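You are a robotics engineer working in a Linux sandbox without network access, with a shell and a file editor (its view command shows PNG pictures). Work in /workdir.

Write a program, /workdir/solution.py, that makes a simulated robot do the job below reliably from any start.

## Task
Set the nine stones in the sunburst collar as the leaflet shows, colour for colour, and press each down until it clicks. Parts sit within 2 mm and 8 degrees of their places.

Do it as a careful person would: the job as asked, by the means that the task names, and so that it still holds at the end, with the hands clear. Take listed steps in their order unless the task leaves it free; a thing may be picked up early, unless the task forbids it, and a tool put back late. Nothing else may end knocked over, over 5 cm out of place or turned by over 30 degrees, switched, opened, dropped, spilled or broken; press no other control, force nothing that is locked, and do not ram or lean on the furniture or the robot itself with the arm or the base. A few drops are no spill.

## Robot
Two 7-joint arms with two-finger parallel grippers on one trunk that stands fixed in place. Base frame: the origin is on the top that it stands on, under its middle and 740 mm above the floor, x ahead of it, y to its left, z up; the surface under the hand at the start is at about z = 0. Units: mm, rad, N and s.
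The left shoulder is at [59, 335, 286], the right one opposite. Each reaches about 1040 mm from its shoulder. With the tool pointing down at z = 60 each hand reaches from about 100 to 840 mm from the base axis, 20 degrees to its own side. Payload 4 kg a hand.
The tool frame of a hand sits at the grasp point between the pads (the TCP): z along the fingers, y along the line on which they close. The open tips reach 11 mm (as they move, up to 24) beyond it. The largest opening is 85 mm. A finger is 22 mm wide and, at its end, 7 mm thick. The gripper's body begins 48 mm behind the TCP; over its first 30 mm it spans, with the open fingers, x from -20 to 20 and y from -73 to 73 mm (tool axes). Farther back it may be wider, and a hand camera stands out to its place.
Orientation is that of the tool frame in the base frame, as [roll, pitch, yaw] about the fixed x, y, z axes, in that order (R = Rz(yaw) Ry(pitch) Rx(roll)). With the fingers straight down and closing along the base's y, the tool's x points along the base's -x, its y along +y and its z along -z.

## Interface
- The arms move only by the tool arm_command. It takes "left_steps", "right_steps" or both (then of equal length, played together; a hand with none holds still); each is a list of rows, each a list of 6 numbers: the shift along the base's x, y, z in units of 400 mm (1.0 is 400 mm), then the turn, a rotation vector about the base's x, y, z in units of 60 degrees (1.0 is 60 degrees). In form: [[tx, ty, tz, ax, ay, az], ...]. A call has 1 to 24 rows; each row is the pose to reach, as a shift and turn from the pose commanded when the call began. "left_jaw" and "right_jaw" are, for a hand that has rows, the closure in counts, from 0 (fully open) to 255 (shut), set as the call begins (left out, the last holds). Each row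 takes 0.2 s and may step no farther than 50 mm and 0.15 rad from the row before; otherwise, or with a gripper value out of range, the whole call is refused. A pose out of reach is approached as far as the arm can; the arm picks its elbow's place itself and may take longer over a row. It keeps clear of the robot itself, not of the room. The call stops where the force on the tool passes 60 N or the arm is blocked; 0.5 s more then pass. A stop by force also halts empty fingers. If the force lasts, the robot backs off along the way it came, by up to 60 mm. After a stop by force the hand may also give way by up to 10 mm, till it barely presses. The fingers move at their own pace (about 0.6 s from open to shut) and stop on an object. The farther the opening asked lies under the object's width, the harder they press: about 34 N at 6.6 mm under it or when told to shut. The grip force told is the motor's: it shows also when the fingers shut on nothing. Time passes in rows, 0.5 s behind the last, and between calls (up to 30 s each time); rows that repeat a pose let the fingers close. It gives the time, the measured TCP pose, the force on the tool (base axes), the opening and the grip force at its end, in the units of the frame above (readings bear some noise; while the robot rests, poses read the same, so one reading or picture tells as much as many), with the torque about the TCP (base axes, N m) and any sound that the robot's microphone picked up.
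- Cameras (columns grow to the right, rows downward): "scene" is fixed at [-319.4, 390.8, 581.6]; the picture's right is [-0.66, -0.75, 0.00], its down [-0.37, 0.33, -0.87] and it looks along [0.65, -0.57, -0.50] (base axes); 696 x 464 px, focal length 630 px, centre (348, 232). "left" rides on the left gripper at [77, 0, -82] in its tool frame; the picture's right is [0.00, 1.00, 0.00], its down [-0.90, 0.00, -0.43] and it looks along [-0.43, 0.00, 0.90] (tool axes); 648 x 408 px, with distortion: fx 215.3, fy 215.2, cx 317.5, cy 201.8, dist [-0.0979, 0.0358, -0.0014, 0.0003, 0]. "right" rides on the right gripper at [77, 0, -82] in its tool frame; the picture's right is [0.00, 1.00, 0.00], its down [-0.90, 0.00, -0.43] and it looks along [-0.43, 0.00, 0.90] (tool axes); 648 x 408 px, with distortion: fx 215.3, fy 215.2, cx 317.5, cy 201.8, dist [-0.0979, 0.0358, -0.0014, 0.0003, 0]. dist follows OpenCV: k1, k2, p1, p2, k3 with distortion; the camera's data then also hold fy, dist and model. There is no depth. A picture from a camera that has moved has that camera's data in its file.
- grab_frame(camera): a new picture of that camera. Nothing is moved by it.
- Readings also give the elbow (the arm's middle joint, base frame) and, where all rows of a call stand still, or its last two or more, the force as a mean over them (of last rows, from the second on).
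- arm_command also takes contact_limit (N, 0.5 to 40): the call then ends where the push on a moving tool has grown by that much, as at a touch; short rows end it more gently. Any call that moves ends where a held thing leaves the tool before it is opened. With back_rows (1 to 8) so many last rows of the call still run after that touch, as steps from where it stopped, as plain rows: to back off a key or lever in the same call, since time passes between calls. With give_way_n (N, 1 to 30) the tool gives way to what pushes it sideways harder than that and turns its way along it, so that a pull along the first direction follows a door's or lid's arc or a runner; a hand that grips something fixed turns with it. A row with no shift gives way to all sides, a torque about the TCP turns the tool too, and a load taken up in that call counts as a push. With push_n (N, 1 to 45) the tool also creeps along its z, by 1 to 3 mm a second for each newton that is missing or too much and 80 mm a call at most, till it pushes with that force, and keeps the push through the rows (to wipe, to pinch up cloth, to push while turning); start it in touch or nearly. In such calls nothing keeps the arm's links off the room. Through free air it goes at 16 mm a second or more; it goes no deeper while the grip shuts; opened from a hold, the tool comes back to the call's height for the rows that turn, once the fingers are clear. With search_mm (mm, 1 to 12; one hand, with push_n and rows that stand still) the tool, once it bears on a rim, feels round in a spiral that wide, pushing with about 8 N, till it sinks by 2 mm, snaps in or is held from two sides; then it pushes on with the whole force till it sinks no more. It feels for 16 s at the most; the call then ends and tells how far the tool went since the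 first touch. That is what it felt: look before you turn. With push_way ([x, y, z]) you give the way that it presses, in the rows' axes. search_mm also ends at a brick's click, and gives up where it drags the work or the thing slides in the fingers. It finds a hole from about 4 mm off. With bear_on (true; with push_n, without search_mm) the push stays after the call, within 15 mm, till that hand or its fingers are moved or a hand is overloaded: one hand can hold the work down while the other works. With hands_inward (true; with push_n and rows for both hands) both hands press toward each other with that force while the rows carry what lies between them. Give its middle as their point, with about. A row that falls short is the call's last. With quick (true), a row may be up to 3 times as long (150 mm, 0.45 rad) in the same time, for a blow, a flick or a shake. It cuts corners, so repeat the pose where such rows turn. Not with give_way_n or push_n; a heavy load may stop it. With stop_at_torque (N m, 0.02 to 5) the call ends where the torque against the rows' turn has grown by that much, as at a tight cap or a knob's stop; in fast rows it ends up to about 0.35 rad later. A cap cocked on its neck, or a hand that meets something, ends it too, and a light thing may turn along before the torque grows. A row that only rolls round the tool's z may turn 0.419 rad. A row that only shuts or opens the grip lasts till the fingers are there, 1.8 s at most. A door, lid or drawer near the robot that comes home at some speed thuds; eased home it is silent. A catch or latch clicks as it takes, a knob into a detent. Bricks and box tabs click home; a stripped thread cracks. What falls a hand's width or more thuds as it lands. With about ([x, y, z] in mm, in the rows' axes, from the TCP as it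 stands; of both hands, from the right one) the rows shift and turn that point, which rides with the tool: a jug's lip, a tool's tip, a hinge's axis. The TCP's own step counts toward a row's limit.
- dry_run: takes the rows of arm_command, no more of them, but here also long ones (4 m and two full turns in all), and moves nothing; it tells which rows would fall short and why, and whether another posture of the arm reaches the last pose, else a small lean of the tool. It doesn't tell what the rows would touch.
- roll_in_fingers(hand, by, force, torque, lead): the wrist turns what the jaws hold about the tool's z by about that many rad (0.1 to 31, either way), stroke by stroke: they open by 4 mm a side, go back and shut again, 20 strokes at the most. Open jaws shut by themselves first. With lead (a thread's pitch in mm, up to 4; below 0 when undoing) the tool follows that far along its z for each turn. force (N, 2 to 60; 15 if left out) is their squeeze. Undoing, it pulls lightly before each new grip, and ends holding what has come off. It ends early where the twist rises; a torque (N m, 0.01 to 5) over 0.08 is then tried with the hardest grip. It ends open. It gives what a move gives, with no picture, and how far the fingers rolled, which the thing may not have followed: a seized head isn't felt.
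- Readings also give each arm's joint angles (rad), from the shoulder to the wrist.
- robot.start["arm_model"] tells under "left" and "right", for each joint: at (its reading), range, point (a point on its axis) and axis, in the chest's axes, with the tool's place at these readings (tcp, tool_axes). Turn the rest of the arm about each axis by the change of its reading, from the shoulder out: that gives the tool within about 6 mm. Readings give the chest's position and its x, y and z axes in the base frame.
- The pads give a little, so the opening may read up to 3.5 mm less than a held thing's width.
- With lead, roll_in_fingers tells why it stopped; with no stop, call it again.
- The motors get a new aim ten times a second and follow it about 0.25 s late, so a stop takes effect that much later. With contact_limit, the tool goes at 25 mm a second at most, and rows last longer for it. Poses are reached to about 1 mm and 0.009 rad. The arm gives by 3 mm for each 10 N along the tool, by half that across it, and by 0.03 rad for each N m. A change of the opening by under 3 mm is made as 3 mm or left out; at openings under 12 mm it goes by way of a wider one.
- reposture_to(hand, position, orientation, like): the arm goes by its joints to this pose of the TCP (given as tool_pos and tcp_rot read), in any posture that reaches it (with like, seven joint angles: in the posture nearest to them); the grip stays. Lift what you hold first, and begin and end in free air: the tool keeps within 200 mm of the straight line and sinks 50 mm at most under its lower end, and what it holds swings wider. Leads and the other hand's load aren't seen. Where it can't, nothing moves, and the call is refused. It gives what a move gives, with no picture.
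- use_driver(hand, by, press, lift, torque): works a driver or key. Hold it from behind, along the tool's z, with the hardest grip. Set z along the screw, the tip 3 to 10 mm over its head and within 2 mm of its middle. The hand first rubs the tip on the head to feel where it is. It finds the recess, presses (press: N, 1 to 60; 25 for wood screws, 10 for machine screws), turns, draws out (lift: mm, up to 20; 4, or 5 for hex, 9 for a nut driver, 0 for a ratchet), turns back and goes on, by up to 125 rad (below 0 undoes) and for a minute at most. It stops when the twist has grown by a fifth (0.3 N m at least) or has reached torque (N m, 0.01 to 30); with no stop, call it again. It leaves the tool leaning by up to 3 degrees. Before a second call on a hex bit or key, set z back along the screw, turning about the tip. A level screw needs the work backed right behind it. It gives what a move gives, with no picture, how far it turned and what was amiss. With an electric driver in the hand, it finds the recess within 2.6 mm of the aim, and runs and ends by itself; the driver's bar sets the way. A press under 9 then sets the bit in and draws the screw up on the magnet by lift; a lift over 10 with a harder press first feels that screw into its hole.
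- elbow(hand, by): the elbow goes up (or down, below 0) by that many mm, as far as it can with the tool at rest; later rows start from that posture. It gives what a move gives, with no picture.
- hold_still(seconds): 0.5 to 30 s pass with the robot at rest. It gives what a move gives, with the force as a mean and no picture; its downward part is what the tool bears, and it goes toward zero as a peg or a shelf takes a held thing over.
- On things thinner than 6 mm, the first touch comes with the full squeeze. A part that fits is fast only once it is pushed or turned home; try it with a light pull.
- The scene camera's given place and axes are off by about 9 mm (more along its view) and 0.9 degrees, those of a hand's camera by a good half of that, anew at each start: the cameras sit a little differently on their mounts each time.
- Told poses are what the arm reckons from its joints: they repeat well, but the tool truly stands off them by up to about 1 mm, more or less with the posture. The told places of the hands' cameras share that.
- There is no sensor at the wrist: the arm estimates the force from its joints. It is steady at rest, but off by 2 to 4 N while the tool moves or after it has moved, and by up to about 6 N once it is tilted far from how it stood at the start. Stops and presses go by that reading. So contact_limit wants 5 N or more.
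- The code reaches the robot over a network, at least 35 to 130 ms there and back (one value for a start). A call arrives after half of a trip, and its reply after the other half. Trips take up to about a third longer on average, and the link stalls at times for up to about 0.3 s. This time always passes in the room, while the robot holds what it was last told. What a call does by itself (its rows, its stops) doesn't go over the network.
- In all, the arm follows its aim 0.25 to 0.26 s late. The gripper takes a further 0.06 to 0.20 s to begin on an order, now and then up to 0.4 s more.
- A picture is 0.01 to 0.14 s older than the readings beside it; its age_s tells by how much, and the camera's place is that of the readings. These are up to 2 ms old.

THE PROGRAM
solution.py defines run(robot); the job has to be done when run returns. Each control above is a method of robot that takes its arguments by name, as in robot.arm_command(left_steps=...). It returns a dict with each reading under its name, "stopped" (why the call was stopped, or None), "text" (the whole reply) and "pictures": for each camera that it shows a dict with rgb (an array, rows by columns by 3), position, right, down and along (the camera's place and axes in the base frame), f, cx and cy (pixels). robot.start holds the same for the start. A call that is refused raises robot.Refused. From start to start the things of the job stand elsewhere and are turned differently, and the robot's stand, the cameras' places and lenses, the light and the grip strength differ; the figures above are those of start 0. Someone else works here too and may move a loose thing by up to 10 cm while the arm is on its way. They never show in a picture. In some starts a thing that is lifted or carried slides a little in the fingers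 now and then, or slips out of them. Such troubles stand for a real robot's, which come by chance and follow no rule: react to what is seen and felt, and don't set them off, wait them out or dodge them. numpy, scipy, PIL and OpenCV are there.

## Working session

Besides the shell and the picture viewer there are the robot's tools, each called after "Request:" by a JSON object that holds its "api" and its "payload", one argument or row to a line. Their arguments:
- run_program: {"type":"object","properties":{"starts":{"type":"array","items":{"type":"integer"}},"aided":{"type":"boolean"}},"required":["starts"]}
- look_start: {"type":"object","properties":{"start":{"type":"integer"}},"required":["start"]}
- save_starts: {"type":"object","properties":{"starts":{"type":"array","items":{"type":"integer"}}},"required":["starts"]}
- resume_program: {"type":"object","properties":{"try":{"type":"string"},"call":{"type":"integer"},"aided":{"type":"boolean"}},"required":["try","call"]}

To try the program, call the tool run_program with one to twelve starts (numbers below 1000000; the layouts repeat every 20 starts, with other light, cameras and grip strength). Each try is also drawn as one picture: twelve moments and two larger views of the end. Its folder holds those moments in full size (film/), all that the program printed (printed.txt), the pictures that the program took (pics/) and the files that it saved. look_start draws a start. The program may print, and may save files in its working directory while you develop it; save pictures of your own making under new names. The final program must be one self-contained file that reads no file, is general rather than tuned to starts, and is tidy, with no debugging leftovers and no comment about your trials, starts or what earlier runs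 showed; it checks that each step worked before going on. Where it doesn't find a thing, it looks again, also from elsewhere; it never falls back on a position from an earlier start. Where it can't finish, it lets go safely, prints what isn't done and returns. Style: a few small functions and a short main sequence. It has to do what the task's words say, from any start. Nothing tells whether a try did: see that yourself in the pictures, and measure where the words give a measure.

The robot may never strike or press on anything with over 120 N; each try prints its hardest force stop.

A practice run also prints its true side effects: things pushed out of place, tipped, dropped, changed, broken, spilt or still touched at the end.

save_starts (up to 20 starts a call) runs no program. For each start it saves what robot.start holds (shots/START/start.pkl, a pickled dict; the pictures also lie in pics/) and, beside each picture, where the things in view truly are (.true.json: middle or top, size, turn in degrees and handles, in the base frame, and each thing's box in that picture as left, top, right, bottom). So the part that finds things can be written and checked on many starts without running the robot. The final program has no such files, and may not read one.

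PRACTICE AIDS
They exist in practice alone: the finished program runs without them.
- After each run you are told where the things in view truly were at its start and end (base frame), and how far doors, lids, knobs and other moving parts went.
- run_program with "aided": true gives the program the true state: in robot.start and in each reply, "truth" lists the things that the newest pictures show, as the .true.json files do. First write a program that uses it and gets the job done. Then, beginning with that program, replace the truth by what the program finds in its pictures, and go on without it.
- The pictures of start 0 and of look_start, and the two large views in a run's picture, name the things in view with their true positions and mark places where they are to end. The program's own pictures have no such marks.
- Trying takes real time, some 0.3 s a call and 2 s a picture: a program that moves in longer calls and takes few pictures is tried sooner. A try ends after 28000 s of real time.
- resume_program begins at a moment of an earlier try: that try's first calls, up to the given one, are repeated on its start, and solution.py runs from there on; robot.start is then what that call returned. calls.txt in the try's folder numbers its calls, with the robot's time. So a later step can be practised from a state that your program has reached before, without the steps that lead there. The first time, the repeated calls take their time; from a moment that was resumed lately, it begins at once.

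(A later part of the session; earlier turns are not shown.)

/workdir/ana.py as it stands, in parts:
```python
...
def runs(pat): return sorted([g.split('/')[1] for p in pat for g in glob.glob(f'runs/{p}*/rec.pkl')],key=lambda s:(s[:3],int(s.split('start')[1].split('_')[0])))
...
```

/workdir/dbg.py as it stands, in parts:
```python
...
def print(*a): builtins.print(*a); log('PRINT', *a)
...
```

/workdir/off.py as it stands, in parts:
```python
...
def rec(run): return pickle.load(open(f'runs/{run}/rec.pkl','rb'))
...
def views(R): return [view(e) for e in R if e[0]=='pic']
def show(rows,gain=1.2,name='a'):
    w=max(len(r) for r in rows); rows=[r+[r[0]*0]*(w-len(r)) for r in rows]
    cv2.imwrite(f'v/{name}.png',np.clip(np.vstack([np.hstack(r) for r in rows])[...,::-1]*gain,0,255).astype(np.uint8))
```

```bash
cd /workdir; ls; cat prog.py
```

```text
aided1.py
ana.py
ba0.py
cal.pkl
dbg.py
fits.pkl
lib0.py
lib1.py
m0.npy
med.npy
mk.sh
mod.pkl
mod1.py
off.py
ov.py
pics
prog.py
runs
shots
solution.py
start0
t1.py
t2.py
t3.py
t4.py
t5.py
t6.py
t7.py
t8.py
ut.py
v
vis.py
"""Sets the nine stones in the sunburst collar, in the leaflet's order, and presses each home.

Lengths are in mm and angles in degrees. A pose is [x, y, z, yaw] in the base frame.
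"""
from collections import namedtuple

import cv2
import numpy as np
from scipy import ndimage
from scipy.optimize import least_squares, minimize
from scipy.spatial.transform import Rotation

Shape = namedtuple("Shape", "outline symmetry width")
Seat = namedtuple("Seat", "colour x y")
Stone = namedtuple("Stone", "colour pose")
Grip = namedtuple("Grip", "source ahead twist height")  # where taken; how it lies in the fingers

ROUND = Shape([(10.35 * np.cos(a), 10.35 * np.sin(a)) for a in np.radians(range(15, 360, 30))], 30, 20)
SQUARE = Shape([(7, -4.8), (7, 4.8), (4.8, 7), (-4.8, 7), (-7, 4.8), (-7, -4.8), (-4.8, -7), (4.8, -7)], 90, 14)
DROP = Shape([(11, 0), (1.4, 6.3), (-3.7, 7.85), (-8.7, 5.3), (-11, 0), (-8.7, -5.3), (-3.7, -7.85), (1.4, -6.3)],
             360, 15.7)
SHAPES = {"red": ROUND, "white": SQUARE, "black": SQUARE, "purple": DROP, "teal": DROP}

# The leaflet's steps, with each seat's place in the collar (the hub lies toward +x).
SEATS = [Seat("red", 33.8, 0), Seat("white", -0.2, 0), Seat("black", 15.3, 28.5), Seat("black", 15.3, -28.5),
         Seat("purple", -15.45, 36.75), Seat("purple", -15.45, -36.75),
         Seat("teal", 15.05, 60.25), Seat("teal", -26.85, 0), Seat("teal", 15.05, -60.25)]

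BLOCK = np.array([61.7, 87.3])  # half sides of the blue block that holds the collar
HUB, RECESS = np.array([33.8, 0, 0]), 80.4  # middle and radius of the block's recess
TOP, TRAY = 30.0, 4.0  # height of the block and the seats' rims; of a tray's floor
TIP, TRAVEL = 24.0, 78.0  # fingertips beyond the TCP; TCP height that clears all stones
WIDE, OPEN, SHUT = 0, 174, 255  # jaw counts
DOWN = Rotation.from_euler("y", 180, degrees=True)
TRIES = 6


class Setback(Exception):
    """A step didn't work."""


# ---------------------------------------------------------------- geometry

def turn(yaw):
    c, s = np.cos(np.radians(yaw)), np.sin(np.radians(yaw))
    return np.array([[c, -s, 0], [s, c, 0], [0, 0, 1]])


def place(points, pose):
    return np.asarray(points, float) @ turn(pose[3]).T + pose[:3]


def wrap(angle, period):
    return (angle + period / 2) % period - period / 2


def circle(angles):
    return np.c_[np.cos(np.radians(angles)), np.sin(np.radians(angles)), np.zeros(len(angles))]


def along(polygon, step):
    """Evenly spread points on a counter-clockwise polygon, their outward normals and their lengths."""
    polygon = np.asarray(polygon, float)
    sides = np.roll(polygon, -1, axis=0) - polygon
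    lengths = np.linalg.norm(sides, axis=1) + 1e-9
    counts = np.ceil(lengths / step).astype(int)
    side = np.repeat(np.arange(len(sides)), counts)
    share = np.concatenate([(np.arange(n) + 0.5) / n for n in counts])
    normals = sides[side, ::-1] * [1, -1] / lengths[side, None]
    return polygon[side] + sides[side] * share[:, None], normals, (lengths / counts)[side]


def level(points):
    return np.pad(points, ((0, 0), (0, 1)))


def descend(cost, start, stride):
    """The local minimum of a cost over [x, y, yaw] steps, and its value."""
    simplex = start + np.vstack([np.zeros(3), np.diag(stride)])
    result = minimize(cost, start, method="Nelder-Mead",
                      options={"initial_simplex": simplex, "xatol": stride[0] / 10, "fatol": np.inf})
    return result.x, result.fun


# ---------------------------------------------------------------- seeing

class View:
    """A hand camera's picture, balanced so that the table is grey, with the hand's bulk in it."""

    def __init__(self, picture, grey, mount, bulk):
        self.picture, self.bulk = picture, bulk
        self.rgb = cv2.GaussianBlur((picture["rgb"] * (120 / grey)).astype(np.float32), (0, 0), 0.6)
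        self.remount(mount)

    def remount(self, mount):
        """Corrects the told camera by a shift and a rotation vector in its own axes."""
        told = np.array([self.picture[axis] for axis in ("right", "down", "along")])
        self.eye = self.picture["position"] + mount[:3] @ told
        self.axes = Rotation.from_rotvec(mount[3:]).as_matrix().T @ told

    def project(self, points):
        lens, local = self.picture, (points - self.eye) @ self.axes.T
        x, y = np.moveaxis(local[..., :2] / np.maximum(local[..., 2:], 1), -1, 0)
        k1, k2, p1, p2, k3 = lens["dist"]
        r = np.minimum(x * x + y * y, 6)
        gain = 1 + r * (k1 + r * (k2 + r * k3))
        return np.stack([lens["f"] * (x * gain + 2 * p1 * x * y + p2 * (r + 2 * x * x)) + lens["cx"],
                         lens["fy"] * (y * gain + 2 * p2 * x * y + p1 * (r + 2 * y * y)) + lens["cy"]], -1)

    def sample(self, pixels):
        grid = pixels.reshape(-1, pixels.shape[-2], 2).astype(np.float32)
        return cv2.remap(self.rgb, grid, None, cv2.INTER_LINEAR).reshape(*pixels.shape[:-1], 3)

    def frames(self, pixels):
        return ((pixels > 4) & (pixels < np.array(self.rgb.shape[1::-1]) - 5)).all(-1)

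    def shows(self, points):
        """Which points are in the picture and not behind the hand."""
        hand, pixels = cv2.convexHull(self.project(self.bulk).astype(np.float32)), self.project(points)
        return self.frames(pixels) & [cv2.pointPolygonTest(hand, tuple(p), False) < 0 for p in pixels]

    def plan(self, middle, half, step):
        """A square of a level plane: its points and their colours."""
        offsets = np.arange(-half, half + 1, step)
        points = np.stack(np.meshgrid(offsets, offsets, [0], indexing="ij"), -1)[:, :, 0] + middle
        return points, self.sample(self.project(points))


def blueness(rgb):
    return (rgb[..., 2] - rgb[..., :2].mean(-1)) / (rgb.mean(-1) + 10)


def find_block(view):
    """The rough pose of the blue block with its half-round recess, or None."""
    points, rgb = view.plan([300, 0, TOP], 360, 3)
    blue = np.clip(blueness(cv2.blur(rgb, (3, 3))), 0, 0.4)
    grid, matches = view.plan([0, 0, 0], 120, 3)[0], []
    for yaw in range(-180, 180, 5):
        local = grid @ turn(yaw)
        recess = (np.linalg.norm(local - HUB, axis=-1) < RECESS) & (local[..., 0] < 45)
        model = (abs(local[..., :2]) < BLOCK).all(-1) & ~recess
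        contrast = np.float32(model / model.sum() - ~model / (~model).sum())
        _, score, _, (col, row) = cv2.minMaxLoc(cv2.matchTemplate(blue, contrast, cv2.TM_CCORR))
        matches.append((score, *points[row + 40, col + 40], yaw))
    score, *pose = max(matches)
    return np.array(pose, float) if score > 0.18 else None


def block_edges(view, pose, reach):
    """Points on the block's edges, the pixels where they are seen and the edges' normals there."""
    points, normals = map(level, along(BLOCK * [[1, -1], [1, 1], [-1, 1], [-1, -1]], 4)[:2])
    facing = (((view.eye - pose[:3]) @ turn(pose[3]) - points) * normals).sum(1) > -3
    rough = reach > 3
    if rough:
        points[facing, 2] = -TOP
    else:
        arc = circle(np.arange(98, 263, 3))
        points, normals = np.vstack([points[~facing], HUB + arc * RECESS]), np.vstack([normals[~facing], -arc])
    pixels = view.project(place(points[:, None] + normals[:, None] * np.linspace(-reach, reach, 41)[:, None], pose))
    rgb, each = view.sample(pixels), np.arange(len(points))
    if rough:
        edge = ndimage.gaussian_filter1d(blueness(rgb), 1.5, axis=1, order=1).argmin(1)
        good = (blueness(rgb[each, np.maximum(edge - 4, 0)]) > 0.2) & (rgb[each, np.minimum(edge + 6, 40)].mean(1) > 40)
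    else:
        edge = np.linalg.norm(ndimage.gaussian_filter1d(rgb, 2, axis=1, order=1), axis=2).argmax(1)
        good = blueness(rgb[:, :4].mean(1)) > 0.25
    good &= view.frames(pixels).all(1) & (edge > 1) & (edge < 39)
    tangents = view.project(place(points + np.cross(normals, [0, 0, 1]), pose)) - pixels[:, 20]
    across = tangents[:, ::-1] * [1, -1] / np.linalg.norm(tangents, axis=1)[:, None]
    return points[good], pixels[each, edge][good], across[good]


def calibrate(views, block):
    """The camera's mount and the block's pose that agree with all views, or None."""
    def misfit(x):
        for view, slack in zip(views, x[10:].reshape(-1, 6)):
            view.remount(x[:6] + slack)
        return np.concatenate([((view.project(place(points, x[6:10])) - pixels) * across).sum(1)
                               for view, (points, pixels, across) in zip(views, edges)])

    start = x = np.r_[np.zeros(6), block, np.zeros(6 * len(views))]
    stiffness = np.r_[np.repeat([0.04, 15], 3), 0, 0, 10, 0, np.tile(np.repeat([3.5, 700], 3), len(views))]
    for reach in (22, 12, 5, 2, 1.5):
        edges = [block_edges(view, x[6:10], reach) for view in views]
        x = least_squares(lambda x: np.r_[misfit(x), (x - start) * stiffness], x,
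                          loss="soft_l1", f_scale=reach / 5, x_scale="jac", max_nfev=15).x
        errors = abs(misfit(x))
    return (x[:6], x[6:10]) if len(errors) > 200 and np.median(errors) < 0.45 else None


def fit_collar(view, collar, seats):
    """The collar's pose from the bright rims of its empty seats; it has a little play in the block."""
    rims = []
    for seat in seats:
        points, normals, _ = along(SHAPES[seat.colour].outline, 1)
        rims.append([level(points + normals * out + [seat.x, seat.y]) for out in (1.15, 2.55)])
    rims = np.concatenate(rims, axis=1)
    rims = rims[:, view.shows(place(rims[1], collar))]

    def cost(step):
        inner, outer = view.sample(view.project(place(rims, collar + np.insert(step, 2, 0)))).mean(-1)
        return step @ step / 3 - np.clip((inner - outer) / (inner + outer + 20), -0.1, 0.15).sum()

    start = min((np.array([x, y, 0.0]) for x in range(-2, 3) for y in range(-2, 3)), key=cost)
    return collar + np.insert(descend(cost, start, [0.5, 0.5, 0.5])[0], 2, 0)


def fit_stone(view, stone, any_yaw=False):
    """The stone moved onto its outline in the picture, and the contrast along that outline."""
    shape, (x, y, z, yaw) = SHAPES[stone.colour], stone.pose
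    rings = [(1, 8), (0.55, 12)] + [(1, 0)] * (stone.colour != "white")  # white's wall looks like the tray
    body = np.array([(u * size, v * size, height) for size, height in rings for u, v in shape.outline])
    own = np.median(view.sample(view.project(place(body[body[:, 2] > 0] * [0.7, 0.7, 1], stone.pose))), axis=0)

    def cost(guess, gap):
        hull = cv2.convexHull(view.project(place(body, np.insert(guess, 2, z))).astype(np.float32))[:, 0]
        points, normals, lengths = along(hull, 0.7)
        outer, inner = np.linalg.norm(view.sample(points + gap * np.array([normals, -normals])) - own, axis=-1)
        return -np.average(np.clip(outer - inner, -10, 60), weights=lengths)

    yaws = np.arange(0, shape.symmetry, min(shape.symmetry / 2, 30)) if any_yaw else [yaw]
    rough = min((descend(lambda g: cost(g, 2), np.array([x, y, a]), [2, 2, 10]) for a in yaws), key=lambda r: r[1])
    (x, y, yaw), value = descend(lambda g: cost(g, 0.8), rough[0], [0.5, 0.5, 2.5])
    return Stone(stone.colour, np.array([x, y, z, wrap(yaw, shape.symmetry)])), -value


def disc(outer, inner=-1):
    radius = np.hypot(*np.mgrid[-outer:outer + 1, -outer:outer + 1])
    inside = (radius <= outer) & (radius > inner)
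    return np.float32(inside / inside.sum())


def stands_out(view, colour, point):
    """Whether a blob lies in plain view on even ground that isn't a bluish bead tray."""
    core, ring = (point + radius * circle(np.arange(0, 360, 6)) for radius in (4, 19))
    if not view.shows(core).all() or view.shows(ring).mean() < 0.6:
        return False
    core, ring = view.sample(view.project(core)).mean(-1), view.sample(view.project(ring[view.shows(ring)]))
    dark, bright = np.percentile(ring.mean(-1), [30, 80])
    contrast = {"white": np.median(core) > 1.13 * bright, "black": np.percentile(core, 30) < 0.6 * dark}
    return bright < 1.5 * dark and np.percentile(blueness(ring), 70) < 0.045 and contrast.get(colour, True)


def find_stones(view, middle, half, block):
    """The loose stones around a place, spares included, with rough positions."""
    points, rgb = view.plan([*middle[:2], TRAY + 6], half, 1)
    light = rgb.mean(-1) / (cv2.medianBlur(np.uint8(np.clip(rgb.mean(-1), 0, 255)), 45) + 1.0)
    pale = np.ptp(rgb, axis=-1) < 0.2 * rgb.mean(-1) + 12
    r, g, b = np.moveaxis(rgb + 5, -1, 0)
    masks = {"red": r > 1.7 * np.maximum(g, b), "purple": (b > 1.35 * g) & (r > 1.1 * g),
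             "teal": (np.minimum(g, b) > 1.3 * r) & (b > 0.8 * g), "spare": g > 1.45 * b,
             "black": pale & (light < 0.6), "white": pale & (light > 1.12)}
    stones = []
    for colour, mask in masks.items():
        score = cv2.filter2D(np.float32(mask), -1, disc(7)) - cv2.filter2D(np.float32(mask), -1, disc(19, 15))
        blobs, count = ndimage.label(score > 0.4)
        for index in range(1, count + 1):
            point = np.average(points[blobs == index], axis=0, weights=score[blobs == index] - 0.39)
            local = (point - block[:3]) @ turn(block[3])
            on_block = (abs(local[:2]) < BLOCK + [30, 0]).all()
            if not on_block and point[0] < block[0] + 170 and stands_out(view, colour, point):
                stones.append(Stone(colour, np.array([*point[:2], TRAY, 0])))
    return stones


# ---------------------------------------------------------------- moving

def attitude(yaw, pitch=0):
    return Rotation.from_euler("ZY", [yaw, pitch], degrees=True) * DOWN


class Hand:
    """One arm. Rows count from the commanded pose, so that pose is tracked as the aim."""

    def __init__(self, robot, name):
        self.robot, self.name, self.side = robot, name, 1 if name == "left" else -1
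        self.read(robot.start)
        self.aim, self.aim_turn = self.position, self.rotation
        self.mount, self.grey = np.zeros(6), None
        self.block = self.collar = self.touch_level = None
        self.clicked, self.tried = False, []

    def read(self, reply):
        self.position = np.array(reply[self.name + "_tool_pos"], float)
        self.rotation = Rotation.from_euler("xyz", reply[self.name + "_tcp_rot"])
        self.width = reply[self.name + "_gripper_width"]

    def angles(self, rotation):
        """Yaw, within the wrist's range, and pitch."""
        yaw, pitch, _ = (rotation * DOWN.inv()).as_euler("ZYX", degrees=True)
        return np.array([wrap(yaw - 80 * self.side, 360) + 80 * self.side, pitch])

    def move(self, target, yaw=None, pitch=0, jaw=None, step=40, limit=None):
        """Goes straight to a pose. With a force limit, tells whether a touch ended the move."""
        start, origin = self.angles(self.aim_turn), self.aim
        shift, swing = np.asarray(target[:3]) - origin, [start[0] if yaw is None else yaw, pitch] - start
        count = int(max(np.linalg.norm(shift) / step, np.linalg.norm(swing) / 8)) + 1
        if count > 21:
            return (self.move(origin + shift / 2, *(start + swing / 2), jaw, step, limit)
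                    or self.move(origin + shift, *(start + swing), jaw, step, limit))
        turns = [attitude(*(start + swing * (i + 1) / count)) for i in range(count)]
        order = {self.name + "_steps": [[*(shift * (i + 1) / count / 400),
                                         *(row * self.aim_turn.inv()).as_rotvec(degrees=True) / 60]
                                        for i, row in enumerate(turns)]}
        if jaw is not None:
            order[self.name + "_jaw"] = int(jaw)
        if limit:
            order["contact_limit"] = limit
        reply = self.robot.arm_command(**order)
        self.read(reply)
        self.clicked |= "snap" in str(reply.get("heard"))
        touched = bool(limit) and "as was asked" in str(reply["stopped"])
        done = (self.position - origin) @ shift / (shift @ shift) if touched else 1
        self.aim, self.aim_turn = origin + shift * done, turns[-1]
        if not touched:
            self.settle(reply["stopped"])
        return touched

    def settle(self, stopped):
        """Draws the aim toward the measured pose, and all the way where a move fell short."""
        slip, twist = self.position - self.aim, (self.rotation * self.aim_turn.inv()).as_rotvec()
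        missed = stopped or np.linalg.norm(slip) > 4 or np.linalg.norm(twist) > 0.04
        share = 1 if missed else 0.2
        self.aim, self.aim_turn = self.aim + slip * share, Rotation.from_rotvec(twist * share) * self.aim_turn
        if missed:
            raise Setback(stopped or f"the {self.name} arm fell short")

    def to_height(self, z, **how):
        return self.move([*self.aim[:2], z], **how)

    def fingers(self, jaw):
        self.move(self.aim, jaw=jaw)

    def reaches(self, pose):
        """Whether the level hand gets over a pose and down to it."""
        swing = pose[3] - self.angles(self.aim_turn)[0]
        over = np.r_[([*pose[:2], TRAVEL] - self.aim) / 400, 0, 0, swing / 60]
        rows = [over * share for share in np.arange(1, 13) / 12] + [over - [0, 0, (TRAVEL - TIP - pose[2]) / 400, 0, 0, 0]]
        return "short" not in self.robot.dry_run(**{self.name + "_steps": np.array(rows).tolist()})["text"]

    def look(self):
        picture = self.robot.grab_frame(camera=self.name)["pictures"][self.name]
        if self.grey is None:
            self.grey = np.median(picture["rgb"][:200].reshape(-1, 3), axis=0)
        half = self.width / 2
        bulk = [(x, y * side, z) for x, y, z in ((13, half + 10, 30), (20, half + 30, -20), (30, 75, -50))
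                for side in (-1, 1)]
        return View(picture, self.grey, self.mount, self.rotation.apply(bulk) + self.position)

    def unfold(self):
        """Takes up the resting pose beside the work, in a posture that leaves the wrist room to turn."""
        self.move([330, self.aim[1], 340])
        rest, turned = np.array([260.0, 480 * self.side, 320]), attitude(90 * self.side)
        self.read(self.robot.reposture_to(hand=self.name, position=rest.tolist(), like=[-0.63, 0.2, 0, 1.7, 0, 1.2, 2.2],
                                          orientation=turned.as_euler("xyz").tolist()))
        self.aim, self.aim_turn = rest, turned
        self.settle(None)

    def enter(self):
        self.move([330, 0, 300], 0)

    def leave(self):
        self.enter()
        self.move([260, 480 * self.side, 320], 90 * self.side)


# ---------------------------------------------------------------- the steps

def measure_block(hand):
    """Finds the block, calibrates the hand's camera on it and feels the height of its top."""
    for x, y, z in ((300, 0, 180), (330, 60, 220), (260, -60, 220), (300, 0, 260)):
        hand.move([x, y, z], 0, 20, jaw=WIDE)
        block = find_block(hand.look())
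        if block is None:
            continue
        views = []
        for yaw, pitch, height in ((160, 0, 90), (80, 0, 90), (0, 22, 110), (0, 0, 100)):
            hand.move([*block[:2], height], yaw * hand.side, pitch)
            views.append(hand.look())
        fit = calibrate(views, block)
        if fit:
            hand.mount, hand.block = fit
            hand.collar = hand.block.copy()
            hand.move(place([BLOCK[0] - 3, 0, TIP + 10], hand.block), hand.block[3], jaw=OPEN)
            touched = hand.to_height(TOP + TIP - 8, step=1, limit=7)
            hand.touch_level = hand.position[2]
            hand.to_height(TRAVEL)
            if touched and abs(hand.touch_level - TOP - TIP) < 5:
                return
        hand.mount = np.zeros(6)
    raise Setback("the collar wasn't found")


def survey(hand, ahead=100, aside=190):
    """The stones on the far side of the block, which is the side that this arm reaches best."""
    spot = hand.block[:3] + [ahead, -aside * hand.side, 140]
    hand.move(spot, 0, 20, jaw=OPEN)
    view = hand.look()
    found = find_stones(view, spot - [100, 0, 0], 220, hand.block)
    return [fit_stone(view, stone, True)[0] if stone.colour in SHAPES else stone for stone in found]


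def plan_grip(hand, stone, stones):
    """The handiest reachable yaw at which the open fingers straddle only this stone."""
    def cost(yaw):
        near = [abs((other.pose - stone.pose)[:3] @ turn(yaw)) for other in stones]
        crowded = sum(x < 21 and 4 < y < 31 for x, y, _ in near)
        repeats = sum(np.linalg.norm(tried - [*stone.pose[:3], yaw]) < 15 for tried in hand.tried)
        return abs(yaw) + 300 * crowded + 100 * repeats

    yaws = stone.pose[3] + np.arange(-360, 361, min(SHAPES[stone.colour].symmetry, 180))
    for yaw in sorted(yaws[abs(yaws - 80 * hand.side) < 170], key=cost):
        if hand.reaches([*stone.pose[:3], yaw]):
            return yaw
    raise Setback(f"the {stone.colour} stone is out of reach")


def approach(hand, stone, stones):
    """Hovers over the stone until a close look agrees with the hand's pose."""
    hand.to_height(max(hand.aim[2], TRAVEL), jaw=OPEN)
    yaw = plan_grip(hand, stone, stones)
    for _ in range(4):
        hand.move([*stone.pose[:2], TRAVEL], yaw)
        view, last = hand.look(), np.array([*stone.pose[:3], yaw])
        stones = find_stones(view, stone.pose, 130, hand.block)
        alike = [other for other in stones if other.colour == stone.colour]
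        if not alike:
            break
        nearest = min(alike, key=lambda other: np.linalg.norm((other.pose - last)[:2]))
        stone, contrast = fit_stone(view, nearest, True)
        yaw = plan_grip(hand, stone, [other for other in stones if other is not nearest])
        if contrast > 10 and np.linalg.norm((stone.pose - last)[:2]) < 6 and abs(yaw - last[3]) < 40:
            return stone, yaw, view
    raise Setback(f"the {stone.colour} stone isn't where it was seen")


def holds(hand, colour):
    return abs(hand.width - SHAPES[colour].width) < 1.5


def pick(hand, stone, stones):
    """Feels for the floor beside the stone, and grips it just high enough to clear a seat's rim."""
    stone, yaw, view = approach(hand, stone, stones)
    hand.tried.append(np.array([*stone.pose[:3], yaw]))
    hand.move([*stone.pose[:2], stone.pose[2] + TIP + 17], yaw)
    hand.to_height(stone.pose[2] + TIP - 10, step=1.5, limit=7)
    contact = hand.position[2]
    floor = TOP + contact - hand.touch_level
    if floor > stone.pose[2] + 3:
        raise Setback("something is under the fingers")
    stone, _ = fit_stone(view, Stone(stone.colour, np.array([*stone.pose[:2], floor, stone.pose[3]])))
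    hand.to_height(contact + 4.3)
    again, contrast = fit_stone(hand.look(), stone)
    if contrast < 8 or np.linalg.norm((again.pose - stone.pose)[:2]) > 2:
        raise Setback(f"the {stone.colour} stone has moved")
    hand.fingers(SHUT)
    yaw = hand.angles(hand.rotation)[0]
    grip = Grip(np.array([*hand.position, yaw]), ((stone.pose[:3] - hand.position) @ turn(yaw))[0],
                stone.pose[3] - yaw, hand.position[2] - contact)
    hand.to_height(TRAVEL)
    if not holds(hand, stone.colour):
        raise Setback(f"the {stone.colour} stone isn't held squarely")
    return grip


def feel_in(hand, seat, grip, empty):
    """Lowers the held stone on its seat, and around it, until it sinks below the rim."""
    shape = SHAPES[seat.colour]
    twist = wrap(grip.twist, min(shape.symmetry, 180)) if shape is DROP else 0
    yaw = hand.collar[3] - twist + 180 * hand.side * (shape is DROP and abs(wrap(grip.twist, 360)) > 90)
    hand.move(place([25, 0, TRAVEL - TOP], [*place([seat.x, seat.y, 0], hand.collar), yaw]), yaw)
    hand.collar = fit_collar(hand.look(), hand.collar, empty)
    middle = place([seat.x, seat.y, 0], hand.collar) - turn(yaw) @ [grip.ahead, 0, 0]
    rim = hand.touch_level + grip.height
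    hand.move([*middle[:2], TRAVEL - 6])
    for offset in [np.zeros(3), *1.3 * circle([0, 180, 90, 270]), *2.2 * circle([45, 225, 135, 315])]:
        if not holds(hand, seat.colour):
            raise Setback(f"the {seat.colour} stone has slipped")
        hand.move([*(middle + offset)[:2], rim + 3])
        hand.to_height(rim - 6, step=1, limit=7)
        if hand.clicked or hand.position[2] < rim - 1.2:
            return
        hand.to_height(rim + 3)
    raise Setback(f"the {seat.colour} stone doesn't find its seat")


def let_go(hand):
    hand.fingers(SHUT - 3 * (hand.width + 7))
    hand.to_height(TRAVEL)


def press_home(hand, seat):
    """Presses the stone until it clicks: first in the grip, then with the shut fingertips."""
    if not hand.clicked:
        hand.to_height(hand.aim[2] - 16, step=1, limit=28)
    let_go(hand)
    for limit in (30, 40, 40):
        if hand.clicked:
            return
        hand.move(place([seat.x, seat.y, TIP + 15], hand.collar), jaw=SHUT)
        hand.to_height(TOP + TIP - 10, step=1.5, limit=limit)
        hand.to_height(TRAVEL)
    if not hand.clicked:
        raise Setback(f"the {seat.colour} stone doesn't click")


def put_back(hand, grip):
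    hand.to_height(TRAVEL)
    if hand.width > 5:
        hand.move([*grip.source[:2], TRAVEL], grip.source[3])
        hand.to_height(grip.source[2] + 14)
        hand.to_height(grip.source[2] - 6, step=1.5, limit=7)
        let_go(hand)


class Bench:
    """Both hands, of which one works at a time, and the stones that they have seen."""

    def __init__(self, robot):
        self.hands, self.active = [Hand(robot, "left"), Hand(robot, "right")], None
        self.stones, self.empty = {}, list(SEATS)

    def use(self, hand):
        if hand is not self.active:
            if self.active:
                self.active.leave()
            self.active = hand
            hand.enter()
        return hand

    def prepare(self):
        for hand in self.hands:
            hand.unfold()
        for hand in self.hands:
            measure_block(self.use(hand))
            self.stones[hand] = survey(hand)

    def choose(self, colour):
        """A stone of this colour and the hand for it; looks again, from several places, if none is known."""
        hands = sorted(self.hands, key=lambda hand: hand is not self.active)
        spots = [(100, 190), (40, 260), (60, 110)]
        for looker, spot in [(None, None)] + [(hand, spot) for hand in hands for spot in spots]:
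            if looker:
                self.stones[looker] = survey(self.use(looker), *spot)
            for hand in hands:
                for index, stone in enumerate(self.stones[hand]):
                    if stone.colour == colour:
                        return self.use(hand), self.stones[hand].pop(index)
        raise Setback(f"no {colour} stone was found")

    def fill(self, seat):
        hand, stone = self.choose(seat.colour)
        grip = pick(hand, stone, self.stones[hand])
        hand.clicked = False
        try:
            feel_in(hand, seat, grip, self.empty)
        except Setback:
            put_back(hand, grip)
            raise
        press_home(hand, seat)
        self.empty.remove(seat)

    def clear(self):
        """Opens the working hand and lifts it clear."""
        if self.active.aim[2] < TRAVEL - 3:
            let_go(self.active)


def run(robot):
    bench = Bench(robot)
    bench.prepare()
    for seat in SEATS:
        for _ in range(TRIES):
            try:
                bench.fill(seat)
                break
            except Setback as setback:
                print("Setback:", setback)
                bench.clear()
    bench.active.enter()
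    for seat in bench.empty:
        print(f"Not done: the {seat.colour} stone at ({seat.x}, {seat.y}) of the collar.")
```

```bash
cd /workdir; cat dbg.py; cat mk.sh; cat off.py; cat ana.py
```

```text
# ======== development harness (not part of the final program)
import pickle, builtins, traceback, time
_LOG = open('log.txt', 'w'); _REC = []; _ST = {'last': None}
def log(*a): builtins.print(*a, file=_LOG, flush=True)
def print(*a): builtins.print(*a); log('PRINT', *a)
def _fmt(x):
    if isinstance(x, Hand): return x.name
    if isinstance(x, View): return 'view%d' % x.picture['n']
    if isinstance(x, (tuple, list)): return '(' + ' '.join(_fmt(v) for v in x[:9]) + ')'
    if isinstance(x, np.ndarray): return '[' + ' '.join('%.2f' % v if abs(v) > .05 else '%.3f' % v for v in x.ravel()[:8]) + ']'
    if isinstance(x, float): return '%.2f' % x
    return str(x)
def _trace(name):
    f = globals()[name]
    def g(*a, **k):
        try: r = f(*a, **k)
        except Setback as e:
            log('#', name, 'SETBACK', e); raise
        log('#', name, _fmt(a)[:110], '->', _fmt(r)); _REC.append((name, [x for x in a if not isinstance(x, (Hand, View, list))], r if name not in ('approach',) else r[:2]))
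        return r
    globals()[name] = g
for _n in TRACED: _trace(_n)
class _Robot:
    def __init__(s, robot): s.r = robot; s.start = robot.start; s.Refused = robot.Refused; s.n = 0; s.calls = 0
    def __getattr__(s, name):
        def call(**k):
            r = getattr(s.r, name)(**k); s.calls += 1
            if name == 'grab_frame':
                p = r['pictures'][k['camera']]; p['n'] = s.n; s.n += 1
                h = _ST['hands'][k['camera']]
                _REC.append(('pic', k['camera'], p, r.get('truth'), _ST['last'], h.mount, h.grey)); log(s.calls, 'pic', p['n'])
            elif name == 'dry_run':
                if 'short' in r['text']: log(s.calls, 'dry', r['text'][:150])
            else:
                h = k.get('hand') or ('left' if 'left_steps' in k else 'right'); _ST['last'] = {a: b for a, b in r.items() if a != 'pictures'}
                R = Rotation.from_euler('xyz', r[h + '_tcp_rot']) * DOWN.inv()
                ex = [l[:60] if 'as was asked' not in l else 'TOUCH ' + l[11:18] for l in r['text'].split('\n') if not l.startswith(('t:', 'left_', 'right_', 'chest', 'truth')) and 'joints allow' not in l]
                log(s.calls, h[0], 't', r['t'], r[h + '_tool_pos'], 'yaw %.1f' % R.as_euler('ZYX', degrees=True)[0], 'w', r[h + '_gripper_width'], r[h + '_grip_force'], 'F', r[h + '_contact_force'], k.get('contact_limit', ''), k.get(h + '_jaw', ''), *ex)
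                _REC.append(('move', h, k.get('contact_limit'), _ST['last']))
            return r
        return call
_init = Hand.__init__
def _init2(s, robot, name):
    _init(s, robot, name); _ST.setdefault('hands', {})[name] = s
Hand.__init__ = _init2
_run = run
def run(robot):
    try: _run(_Robot(robot))
    except BaseException:
        log(traceback.format_exc()); raise
    finally: pickle.dump(_plain(_REC), open('rec.pkl', 'wb'))
def _plain(x):
    if isinstance(x, (tuple, list)): return [_plain(v) for v in x]
    return None if isinstance(x, (Hand, View)) else x
#!/bin/bash
cd /workdir; (cat prog.py; echo; echo "TRACED='find_block calibrate fit_collar survey approach pick feel_in press_home put_back fit_stone'.split()"; cat dbg.py) > solution.py; python -c "import ast;ast.parse(open('solution.py').read())"
import pickle, glob, numpy as np, cv2, importlib, prog
from prog import *
np.set_printoptions(suppress=True,linewidth=200)
def rec(run): return pickle.load(open(f'runs/{run}/rec.pkl','rb'))
def view(e,mount=None):
    _,h,p,truth,last,m,grey=e
    if grey is None: grey=np.median(p['rgb'][:200].reshape(-1,3),axis=0)
    half=last[h+'_gripper_width']/2
    bulk=[(x,y*s,z) for x,y,z in ((13,half+10,30),(20,half+30,-20),(30,75,-50)) for s in(-1,1)]
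    v=View(p,grey,m if mount is None else mount,Rotation.from_euler('xyz',last[h+'_tcp_rot']).apply(bulk)+last[h+'_tool_pos']); v.truth=truth; v.hand=h; v.tcp=np.array(last[h+'_tool_pos']); return v
def views(R): return [view(e) for e in R if e[0]=='pic']
def show(rows,gain=1.2,name='a'):
    w=max(len(r) for r in rows); rows=[r+[r[0]*0]*(w-len(r)) for r in rows]
    cv2.imwrite(f'v/{name}.png',np.clip(np.vstack([np.hstack(r) for r in rows])[...,::-1]*gain,0,255).astype(np.uint8))
import sys,re
from off import *
def runs(pat): return sorted([g.split('/')[1] for p in pat for g in glob.glob(f'runs/{p}*/rec.pkl')],key=lambda s:(s[:3],int(s.split('start')[1].split('_')[0])))
def placements(run):
    R=rec(run); out=[]; lev={}; cur=None; pic=None
    for e in R:
        if e[0]=='pic': pic=e
        if e[0]=='move' and e[2] and e[1] not in lev: lev[e[1]]=e[3][e[1]+'_tool_pos'][2]
        if e[0]=='pick': cur=dict(run=run,colour=e[1][0][0],grip=e[2],touch=[],press=[],hand=pic[1],w=None); out.append(cur)
        if e[0]=='fit_collar': cur['collar']=e[2]; cur['pic']=pic
        if e[0]=='move' and cur and e[2] and 'collar' in cur and not cur.get('done'):
            p=np.array(e[3][e[1]+'_tool_pos']); z=p[2]-lev[e[1]]-cur['grip'][3]
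            (cur['touch'] if e[2]==7 else cur['press']).append((round(z,1),'snap' in e[3]['text'],p)); cur['w']=cur['w'] or e[3][e[1]+'_gripper_width']
        if e[0] in('press_home','put_back'): cur['done']=e[0]
    return out
if __name__=='__main__':
    for run in runs(sys.argv[1:]):
        P=placements(run); L=open(f'runs/{run}/log.txt').read()
        print(run,' '.join(p['colour'][0]+'%.1f'%p['grip'][3]+'('+','.join(str(t[0])+'*'*t[1] for t in p['touch'])+'|'+','.join(str(t[0])+'*'*t[1] for t in p['press'])+')' for p in P))
        for l in L.split('\n'):
            if l.startswith(('PRINT','Traceback')): print('     ',l[:140])
```

```bash
cd /workdir; python ana.py 013; grep -n -B12 "approach SETBACK" runs/013_start5/log.txt | cut -c1-200 | head -70
```

```text
013_start0 
      Traceback (most recent call last):
013_start1 r4.1(-3.0|-4.4*) w4.2(-3.6|-4.6*) b4.0(-3.1|-4.1*) b4.0(-1.4,-30.8|-4.0,6.6,6.5,6.4) p3.9(-3.1|-4.1*) t4.3(-3.2|-4.5*)
      PRINT Setback: the white stone isn't where it was seen
      PRINT Setback: the white stone isn't where it was seen
      PRINT Setback: the black stone doesn't click
      PRINT Setback: the right arm fell short
      PRINT Setback: the right arm fell short
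      PRINT Setback: the right arm fell short
      PRINT Setback: the right arm fell short
      PRINT Setback: the right arm fell short
      PRINT Setback: the purple stone isn't where it was seen
      PRINT Setback: the purple stone isn't where it was seen
      PRINT Setback: the purple stone isn't where it was seen
      PRINT Setback: the purple stone isn't where it was seen
      PRINT Setback: the purple stone isn't where it was seen
      PRINT Setback: the purple stone isn't where it was seen
      PRINT Setback: the teal stone isn't where it was seen
      PRINT Setback: the teal stone has moved
      Traceback (most recent call last):
      Traceback (most recent call last):
013_start2 
      Traceback (most recent call last):
013_start4 r4.3(-3.7|-4.6*) w4.3(-2.6|-4.5*) b3.8(-2.9|-4.0*) b3.9(-3.1|-4.3) p4.2(-3.0|-4.3*) p3.0(-3.0|-3.1,4.9*) t3.6(-2.3|-3.8*) t4.3(-3.4|-4.7*) t4.0(-2.2|-4.4)
      PRINT Setback: the left arm fell short
      Traceback (most recent call last):
      Traceback (most recent call last):
013_start5 r4.4(-3.2|-4.5*) w4.2(-3.2|-4.5*) b3.0(-3.1|-3.2,4.6*) b4.3(-3.7|-4.7) p4.5(-3.4|-5.1*) p3.1(-3.2|-3.3,4.9*) t3.9(-3.0|-4.5*) t3.8(-3.0|-4.3*) t3.9(-0.5,-0.6,-0.7,-0.6,-2.8|-4.0*)
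      PRINT Setback: the white stone isn't where it was seen
      PRINT Setback: the black stone isn't where it was seen
      PRINT Setback: the teal stone isn't where it was seen
013_start9 r4.1(-2.9|-4.4*) w4.4(-3.0|-4.6*) b4.2(-3.0|-4.4*) b4.1(-3.6|-4.2*) p3.9(-3.0|-3.9*) p4.7(-3.2|-4.9*) t3.9(-3.1|-4.0*) t4.1(-2.8|-4.3*) t4.6(-2.6|-4.8*)
      PRINT Setback: the red stone isn't where it was seen
      PRINT Setback: the black stone isn't where it was seen
013_start10 
      Traceback (most recent call last):
013_start12 r4.1(-2.9|-4.3*) w4.4(-3.1|-4.6*) b4.5(-3.4|-4.7*) b4.0(-2.6|-4.0*) p4.1(-3.4|-4.2*) p3.8(-3.0|-4.1*) t4.5(-3.3|-4.6*) t3.9(-0.3,-0.5,-0.3,-2.7|-3.9*) t4.0(-0.7,-0.5,-0.7,-0.5,-0.6,-0.7,-0.4,-2.3|-4.0*)
      PRINT Setback: the white stone isn't where it was seen
      PRINT Setback: the white stone isn't where it was seen
      PRINT Setback: the black stone isn't where it was seen
84-# fit_collar (view19 [311.93 -5.62 30.00 -0.025] ((red 33.80 0) (white -0.20 0) (black 15.30 28.50) (black 15.30 -28.50) (p -> [311.36 -5.91 30.00 0.10]
85-62 r t 95.3 [345.2, -6.5, 72.2] yaw -0.0 w 19.6 37.0 F [-1.1, -0.5, 0.0]  
86-63 r t 96.2 [343.8, -5.7, 61.9] yaw 0.1 w 19.6 36.8 F [-0.2, 0.9, 0.2]  
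87-64 r t 99.2 [345.1, -5.4, 55.6] yaw -0.0 w 19.6 36.7 F [-0.4, 0.9, 1.4] 7  TOUCH row 10 
88-# feel_in (right (red 33.80 0) ([282.70 168.80 32.10 14.82] 0.54 -2.05 4.40) ((red 33.80 0) (white -0.20 0) (black 15.30 -> None
89-65 r t 102.8 [345.0, -5.6, 54.3] yaw 0.1 w 19.6 36.9 F [-1.2, 0.4, 1.3] 28  heard: snap TOUCH row 15 
90-66 r t 104.2 [345.0, -5.6, 54.2] yaw 0.1 w 26.4 0.1 F [-0.8, 1.0, 0.6]  175
91-67 r t 105.0 [344.9, -5.2, 77.9] yaw 0.1 w 26.4 0.0 F [-0.5, 1.4, -0.1]  
92-# press_home (right (red 33.80 0)) -> None
93-68 r t 105.8 [344.8, -5.5, 77.5] yaw 0.1 w 26.4 0.0 F [-0.4, 1.2, -0.1]  174
94-70 r t 107.8 [176.9, 209.8, 77.8] yaw -34.0 w 26.4 0.0 F [-0.2, -0.7, 0.1]  
95-71 pic 20
96:# approach SETBACK the white stone isn't where it was seen
--
115-# fit_collar (view23 [311.36 -5.91 30.00 0.10] ((white -0.20 0) (black 15.30 28.50) (black 15.30 -28.50) (purple -15.45 36. -> [311.76 -6.18 30.00 -0.15]
116-85 r t 121.6 [311.6, -6.3, 71.4] yaw 0.3 w 14.0 36.9 F [-0.9, -0.6, -0.3]  
117-86 r t 122.4 [311.0, -5.6, 61.6] yaw 0.4 w 14.0 36.6 F [-1.2, -0.2, 0.3]  
118-87 r t 125.2 [311.4, -5.9, 55.4] yaw 0.3 w 14.0 36.4 F [-1.8, 0.6, 1.5] 7  TOUCH row 10 
119-# feel_in (right (white -0.20 0) ([185.80 150.70 32.00 42.20] 0.05 0.89 4.20) ((white -0.20 0) (black 15.30 28.50) (blac -> None
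120-88 r t 128.8 [311.1, -5.7, 54.1] yaw -0.2 w 14.0 37.2 F [-2.4, -0.4, 1.3] 28  heard: snap TOUCH row 15 
121-89 r t 130.0 [311.2, -5.6, 54.0] yaw -0.2 w 20.8 0.0 F [-1.6, 0.1, 0.1]  192
122-90 r t 130.9 [311.7, -6.3, 78.0] yaw -0.1 w 20.8 0.0 F [-0.2, 0.4, 0.1]  
123-# press_home (right (white -0.20 0)) -> None
124-91 r t 131.9 [311.3, -6.6, 77.7] yaw -0.1 w 26.8 0.1 F [0.2, 0.1, 0.3]  174
125-93 r t 134.0 [182.6, 201.2, 77.3] yaw 3.0 w 26.8 0.0 F [-0.9, 0.1, 0.4]  
126-94 pic 24
127:# approach SETBACK the black stone isn't where it was seen
--
233-176 r t 248.1 [294.2, -41.3, 54.3] yaw -0.2 w 15.6 36.7 F [-1.5, -0.2, 1.6] 7  TOUCH row 9 (
234-# feel_in (right (purple -15.45 -36.75) ([226.40 209.50 30.80 5.71] 0.82 0.19 3.10) ((purple -15.45 -36.75) (teal 15.05  -> None
235-177 r t 251.4 [294.2, -41.2, 54.2] yaw -0.2 w 15.6 36.6 F [-1.7, 0.6, 2.4] 28  TOUCH row 14 
236-178 r t 252.4 [293.7, -41.9, 54.7] yaw -0.2 w 23.1 0.0 F [-1.8, 1.0, 1.2]  187
237-179 r t 253.1 [294.5, -41.7, 78.4] yaw -0.2 w 23.1 0.0 F [-0.7, 0.6, -0.7]  
238-180 r t 253.9 [294.8, -42.2, 68.1] yaw -0.2 w 0.0 28.9 F [-1.0, 0.5, 0.2]  255
239-181 r t 257.2 [295.6, -41.9, 62.4] yaw -0.4 w 0.0 26.9 F [-0.5, 0.2, 3.2] 30  heard: snap TOUCH row 14 
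240-182 r t 258.0 [294.5, -42.0, 77.5] yaw -0.4 w 0.0 28.1 F [-1.0, 0.0, -0.7]  
241-# press_home (right (purple -15.45 -36.75)) -> None
242-183 r t 259.2 [294.5, -42.1, 77.3] yaw -0.4 w 26.8 0.0 F [-1.0, 0.3, -0.8]  174
243-185 r t 262.1 [174.3, 209.7, 78.1] yaw -86.8 w 26.8 0.0 F [-0.7, 0.3, -0.1]  
244-186 pic 37
245:# approach SETBACK the teal stone isn't where it was seen
```

```bash
cd /workdir; cat > t9.py <<'E'
from off import *
rows=[]
for run,ids in (('013_start5',(20,24,37)),('013_start12',(15,17,22))):
    V=views(rec(run)); rows.append([V[i].rgb for i in ids])
show(rows,1.3)
E
python t9.py
```

```text
(no output)
```

View /workdir/v/a.png

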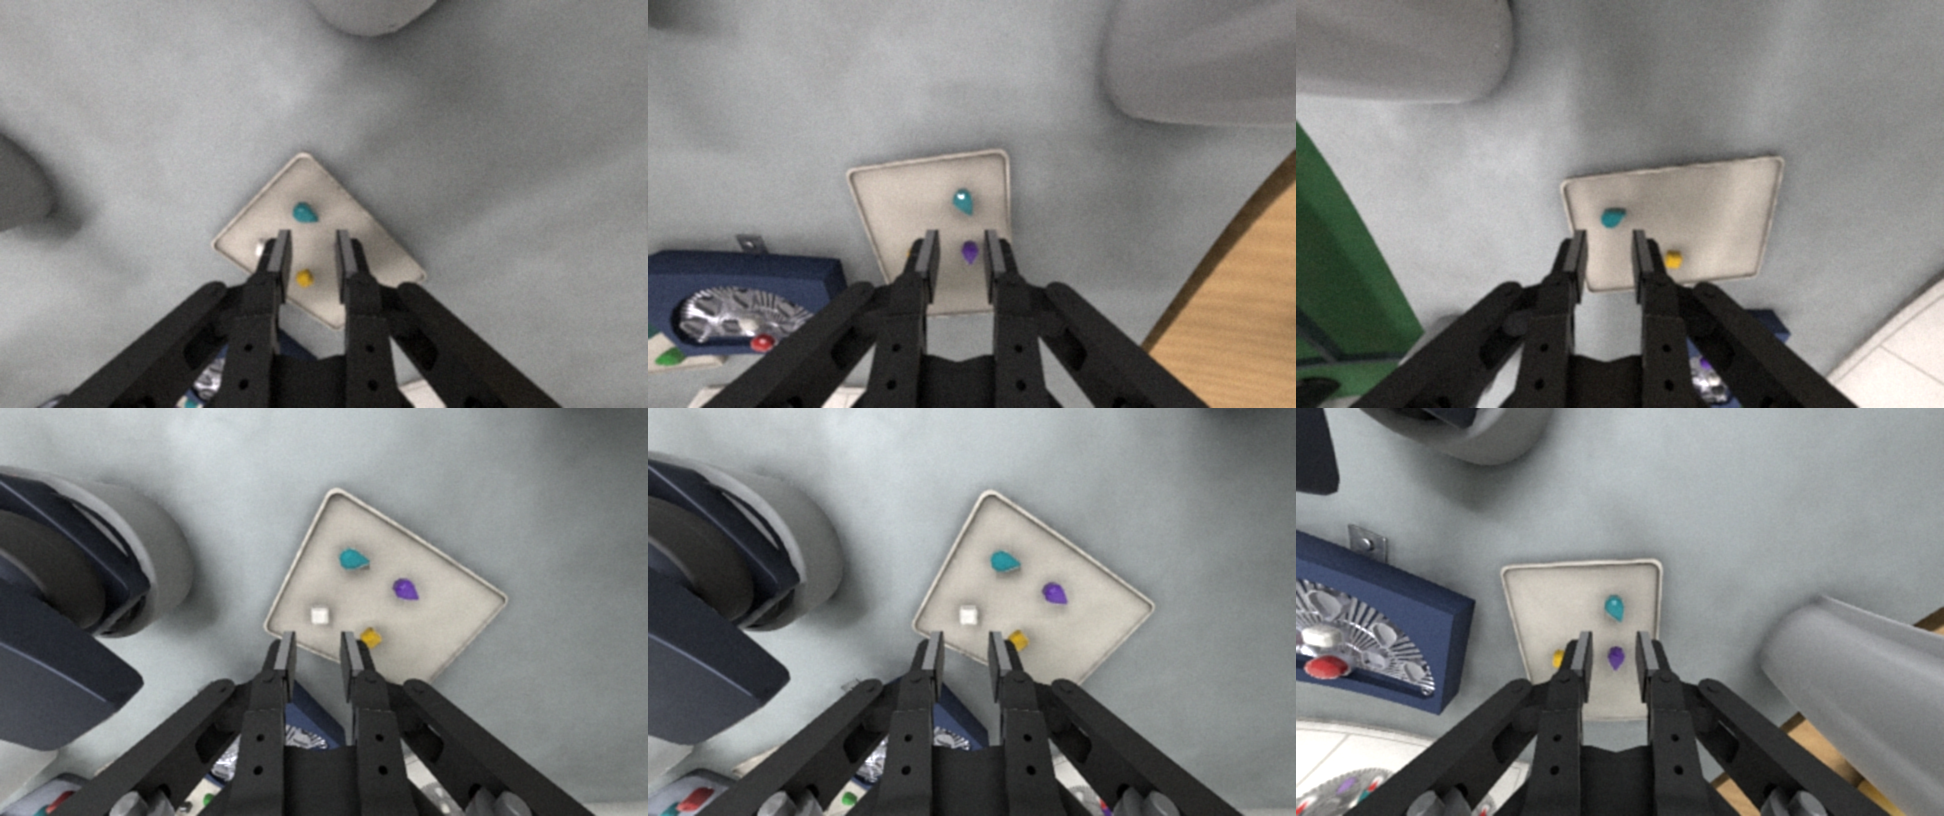

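```bash
cd /workdir; cat > t9.py <<'E'
from off import *
from ana import runs
for run in runs(['012','013']):
    R=rec(run); pic=None; n=0
    for e in R:
        if e[0]=='pic': pic=e; n+=1
        if e[0]=='survey':
            if n==1: print(pic[3][:2])
            T=[t for t in pic[3]]
            out=[]
            for c,p in e[2]:
                d=[(np.hypot(*(np.array(t.get('middle',t.get('top')))[:2]-p[:2])),t['name']) for t in T]
                out.append('%s(%d,%d):%.0f %s'%(c,p[0],p[1],*min(d)) if min(d)[0]>4 or c not in min(d)[1] else c[0])
            print(run,n-1,pic[1][0],' '.join(out))
print(pic[3][0:3])
E
python t9.py | cut -c1-330
```

```text
Traceback (most recent call last):
  File "/workdir/t9.py", line 12, in <module>
    d=[(np.hypot(*(np.array(t.get('middle',t.get('top')))[:2]-p[:2])),t['name']) for t in T]
                   ~~~~~~~~~~~~~~~~~~~~~~~~~~~~~~~~~~~~~~^^^^
IndexError: too many indices for array: array is 0-dimensional, but 1 were indexed
```

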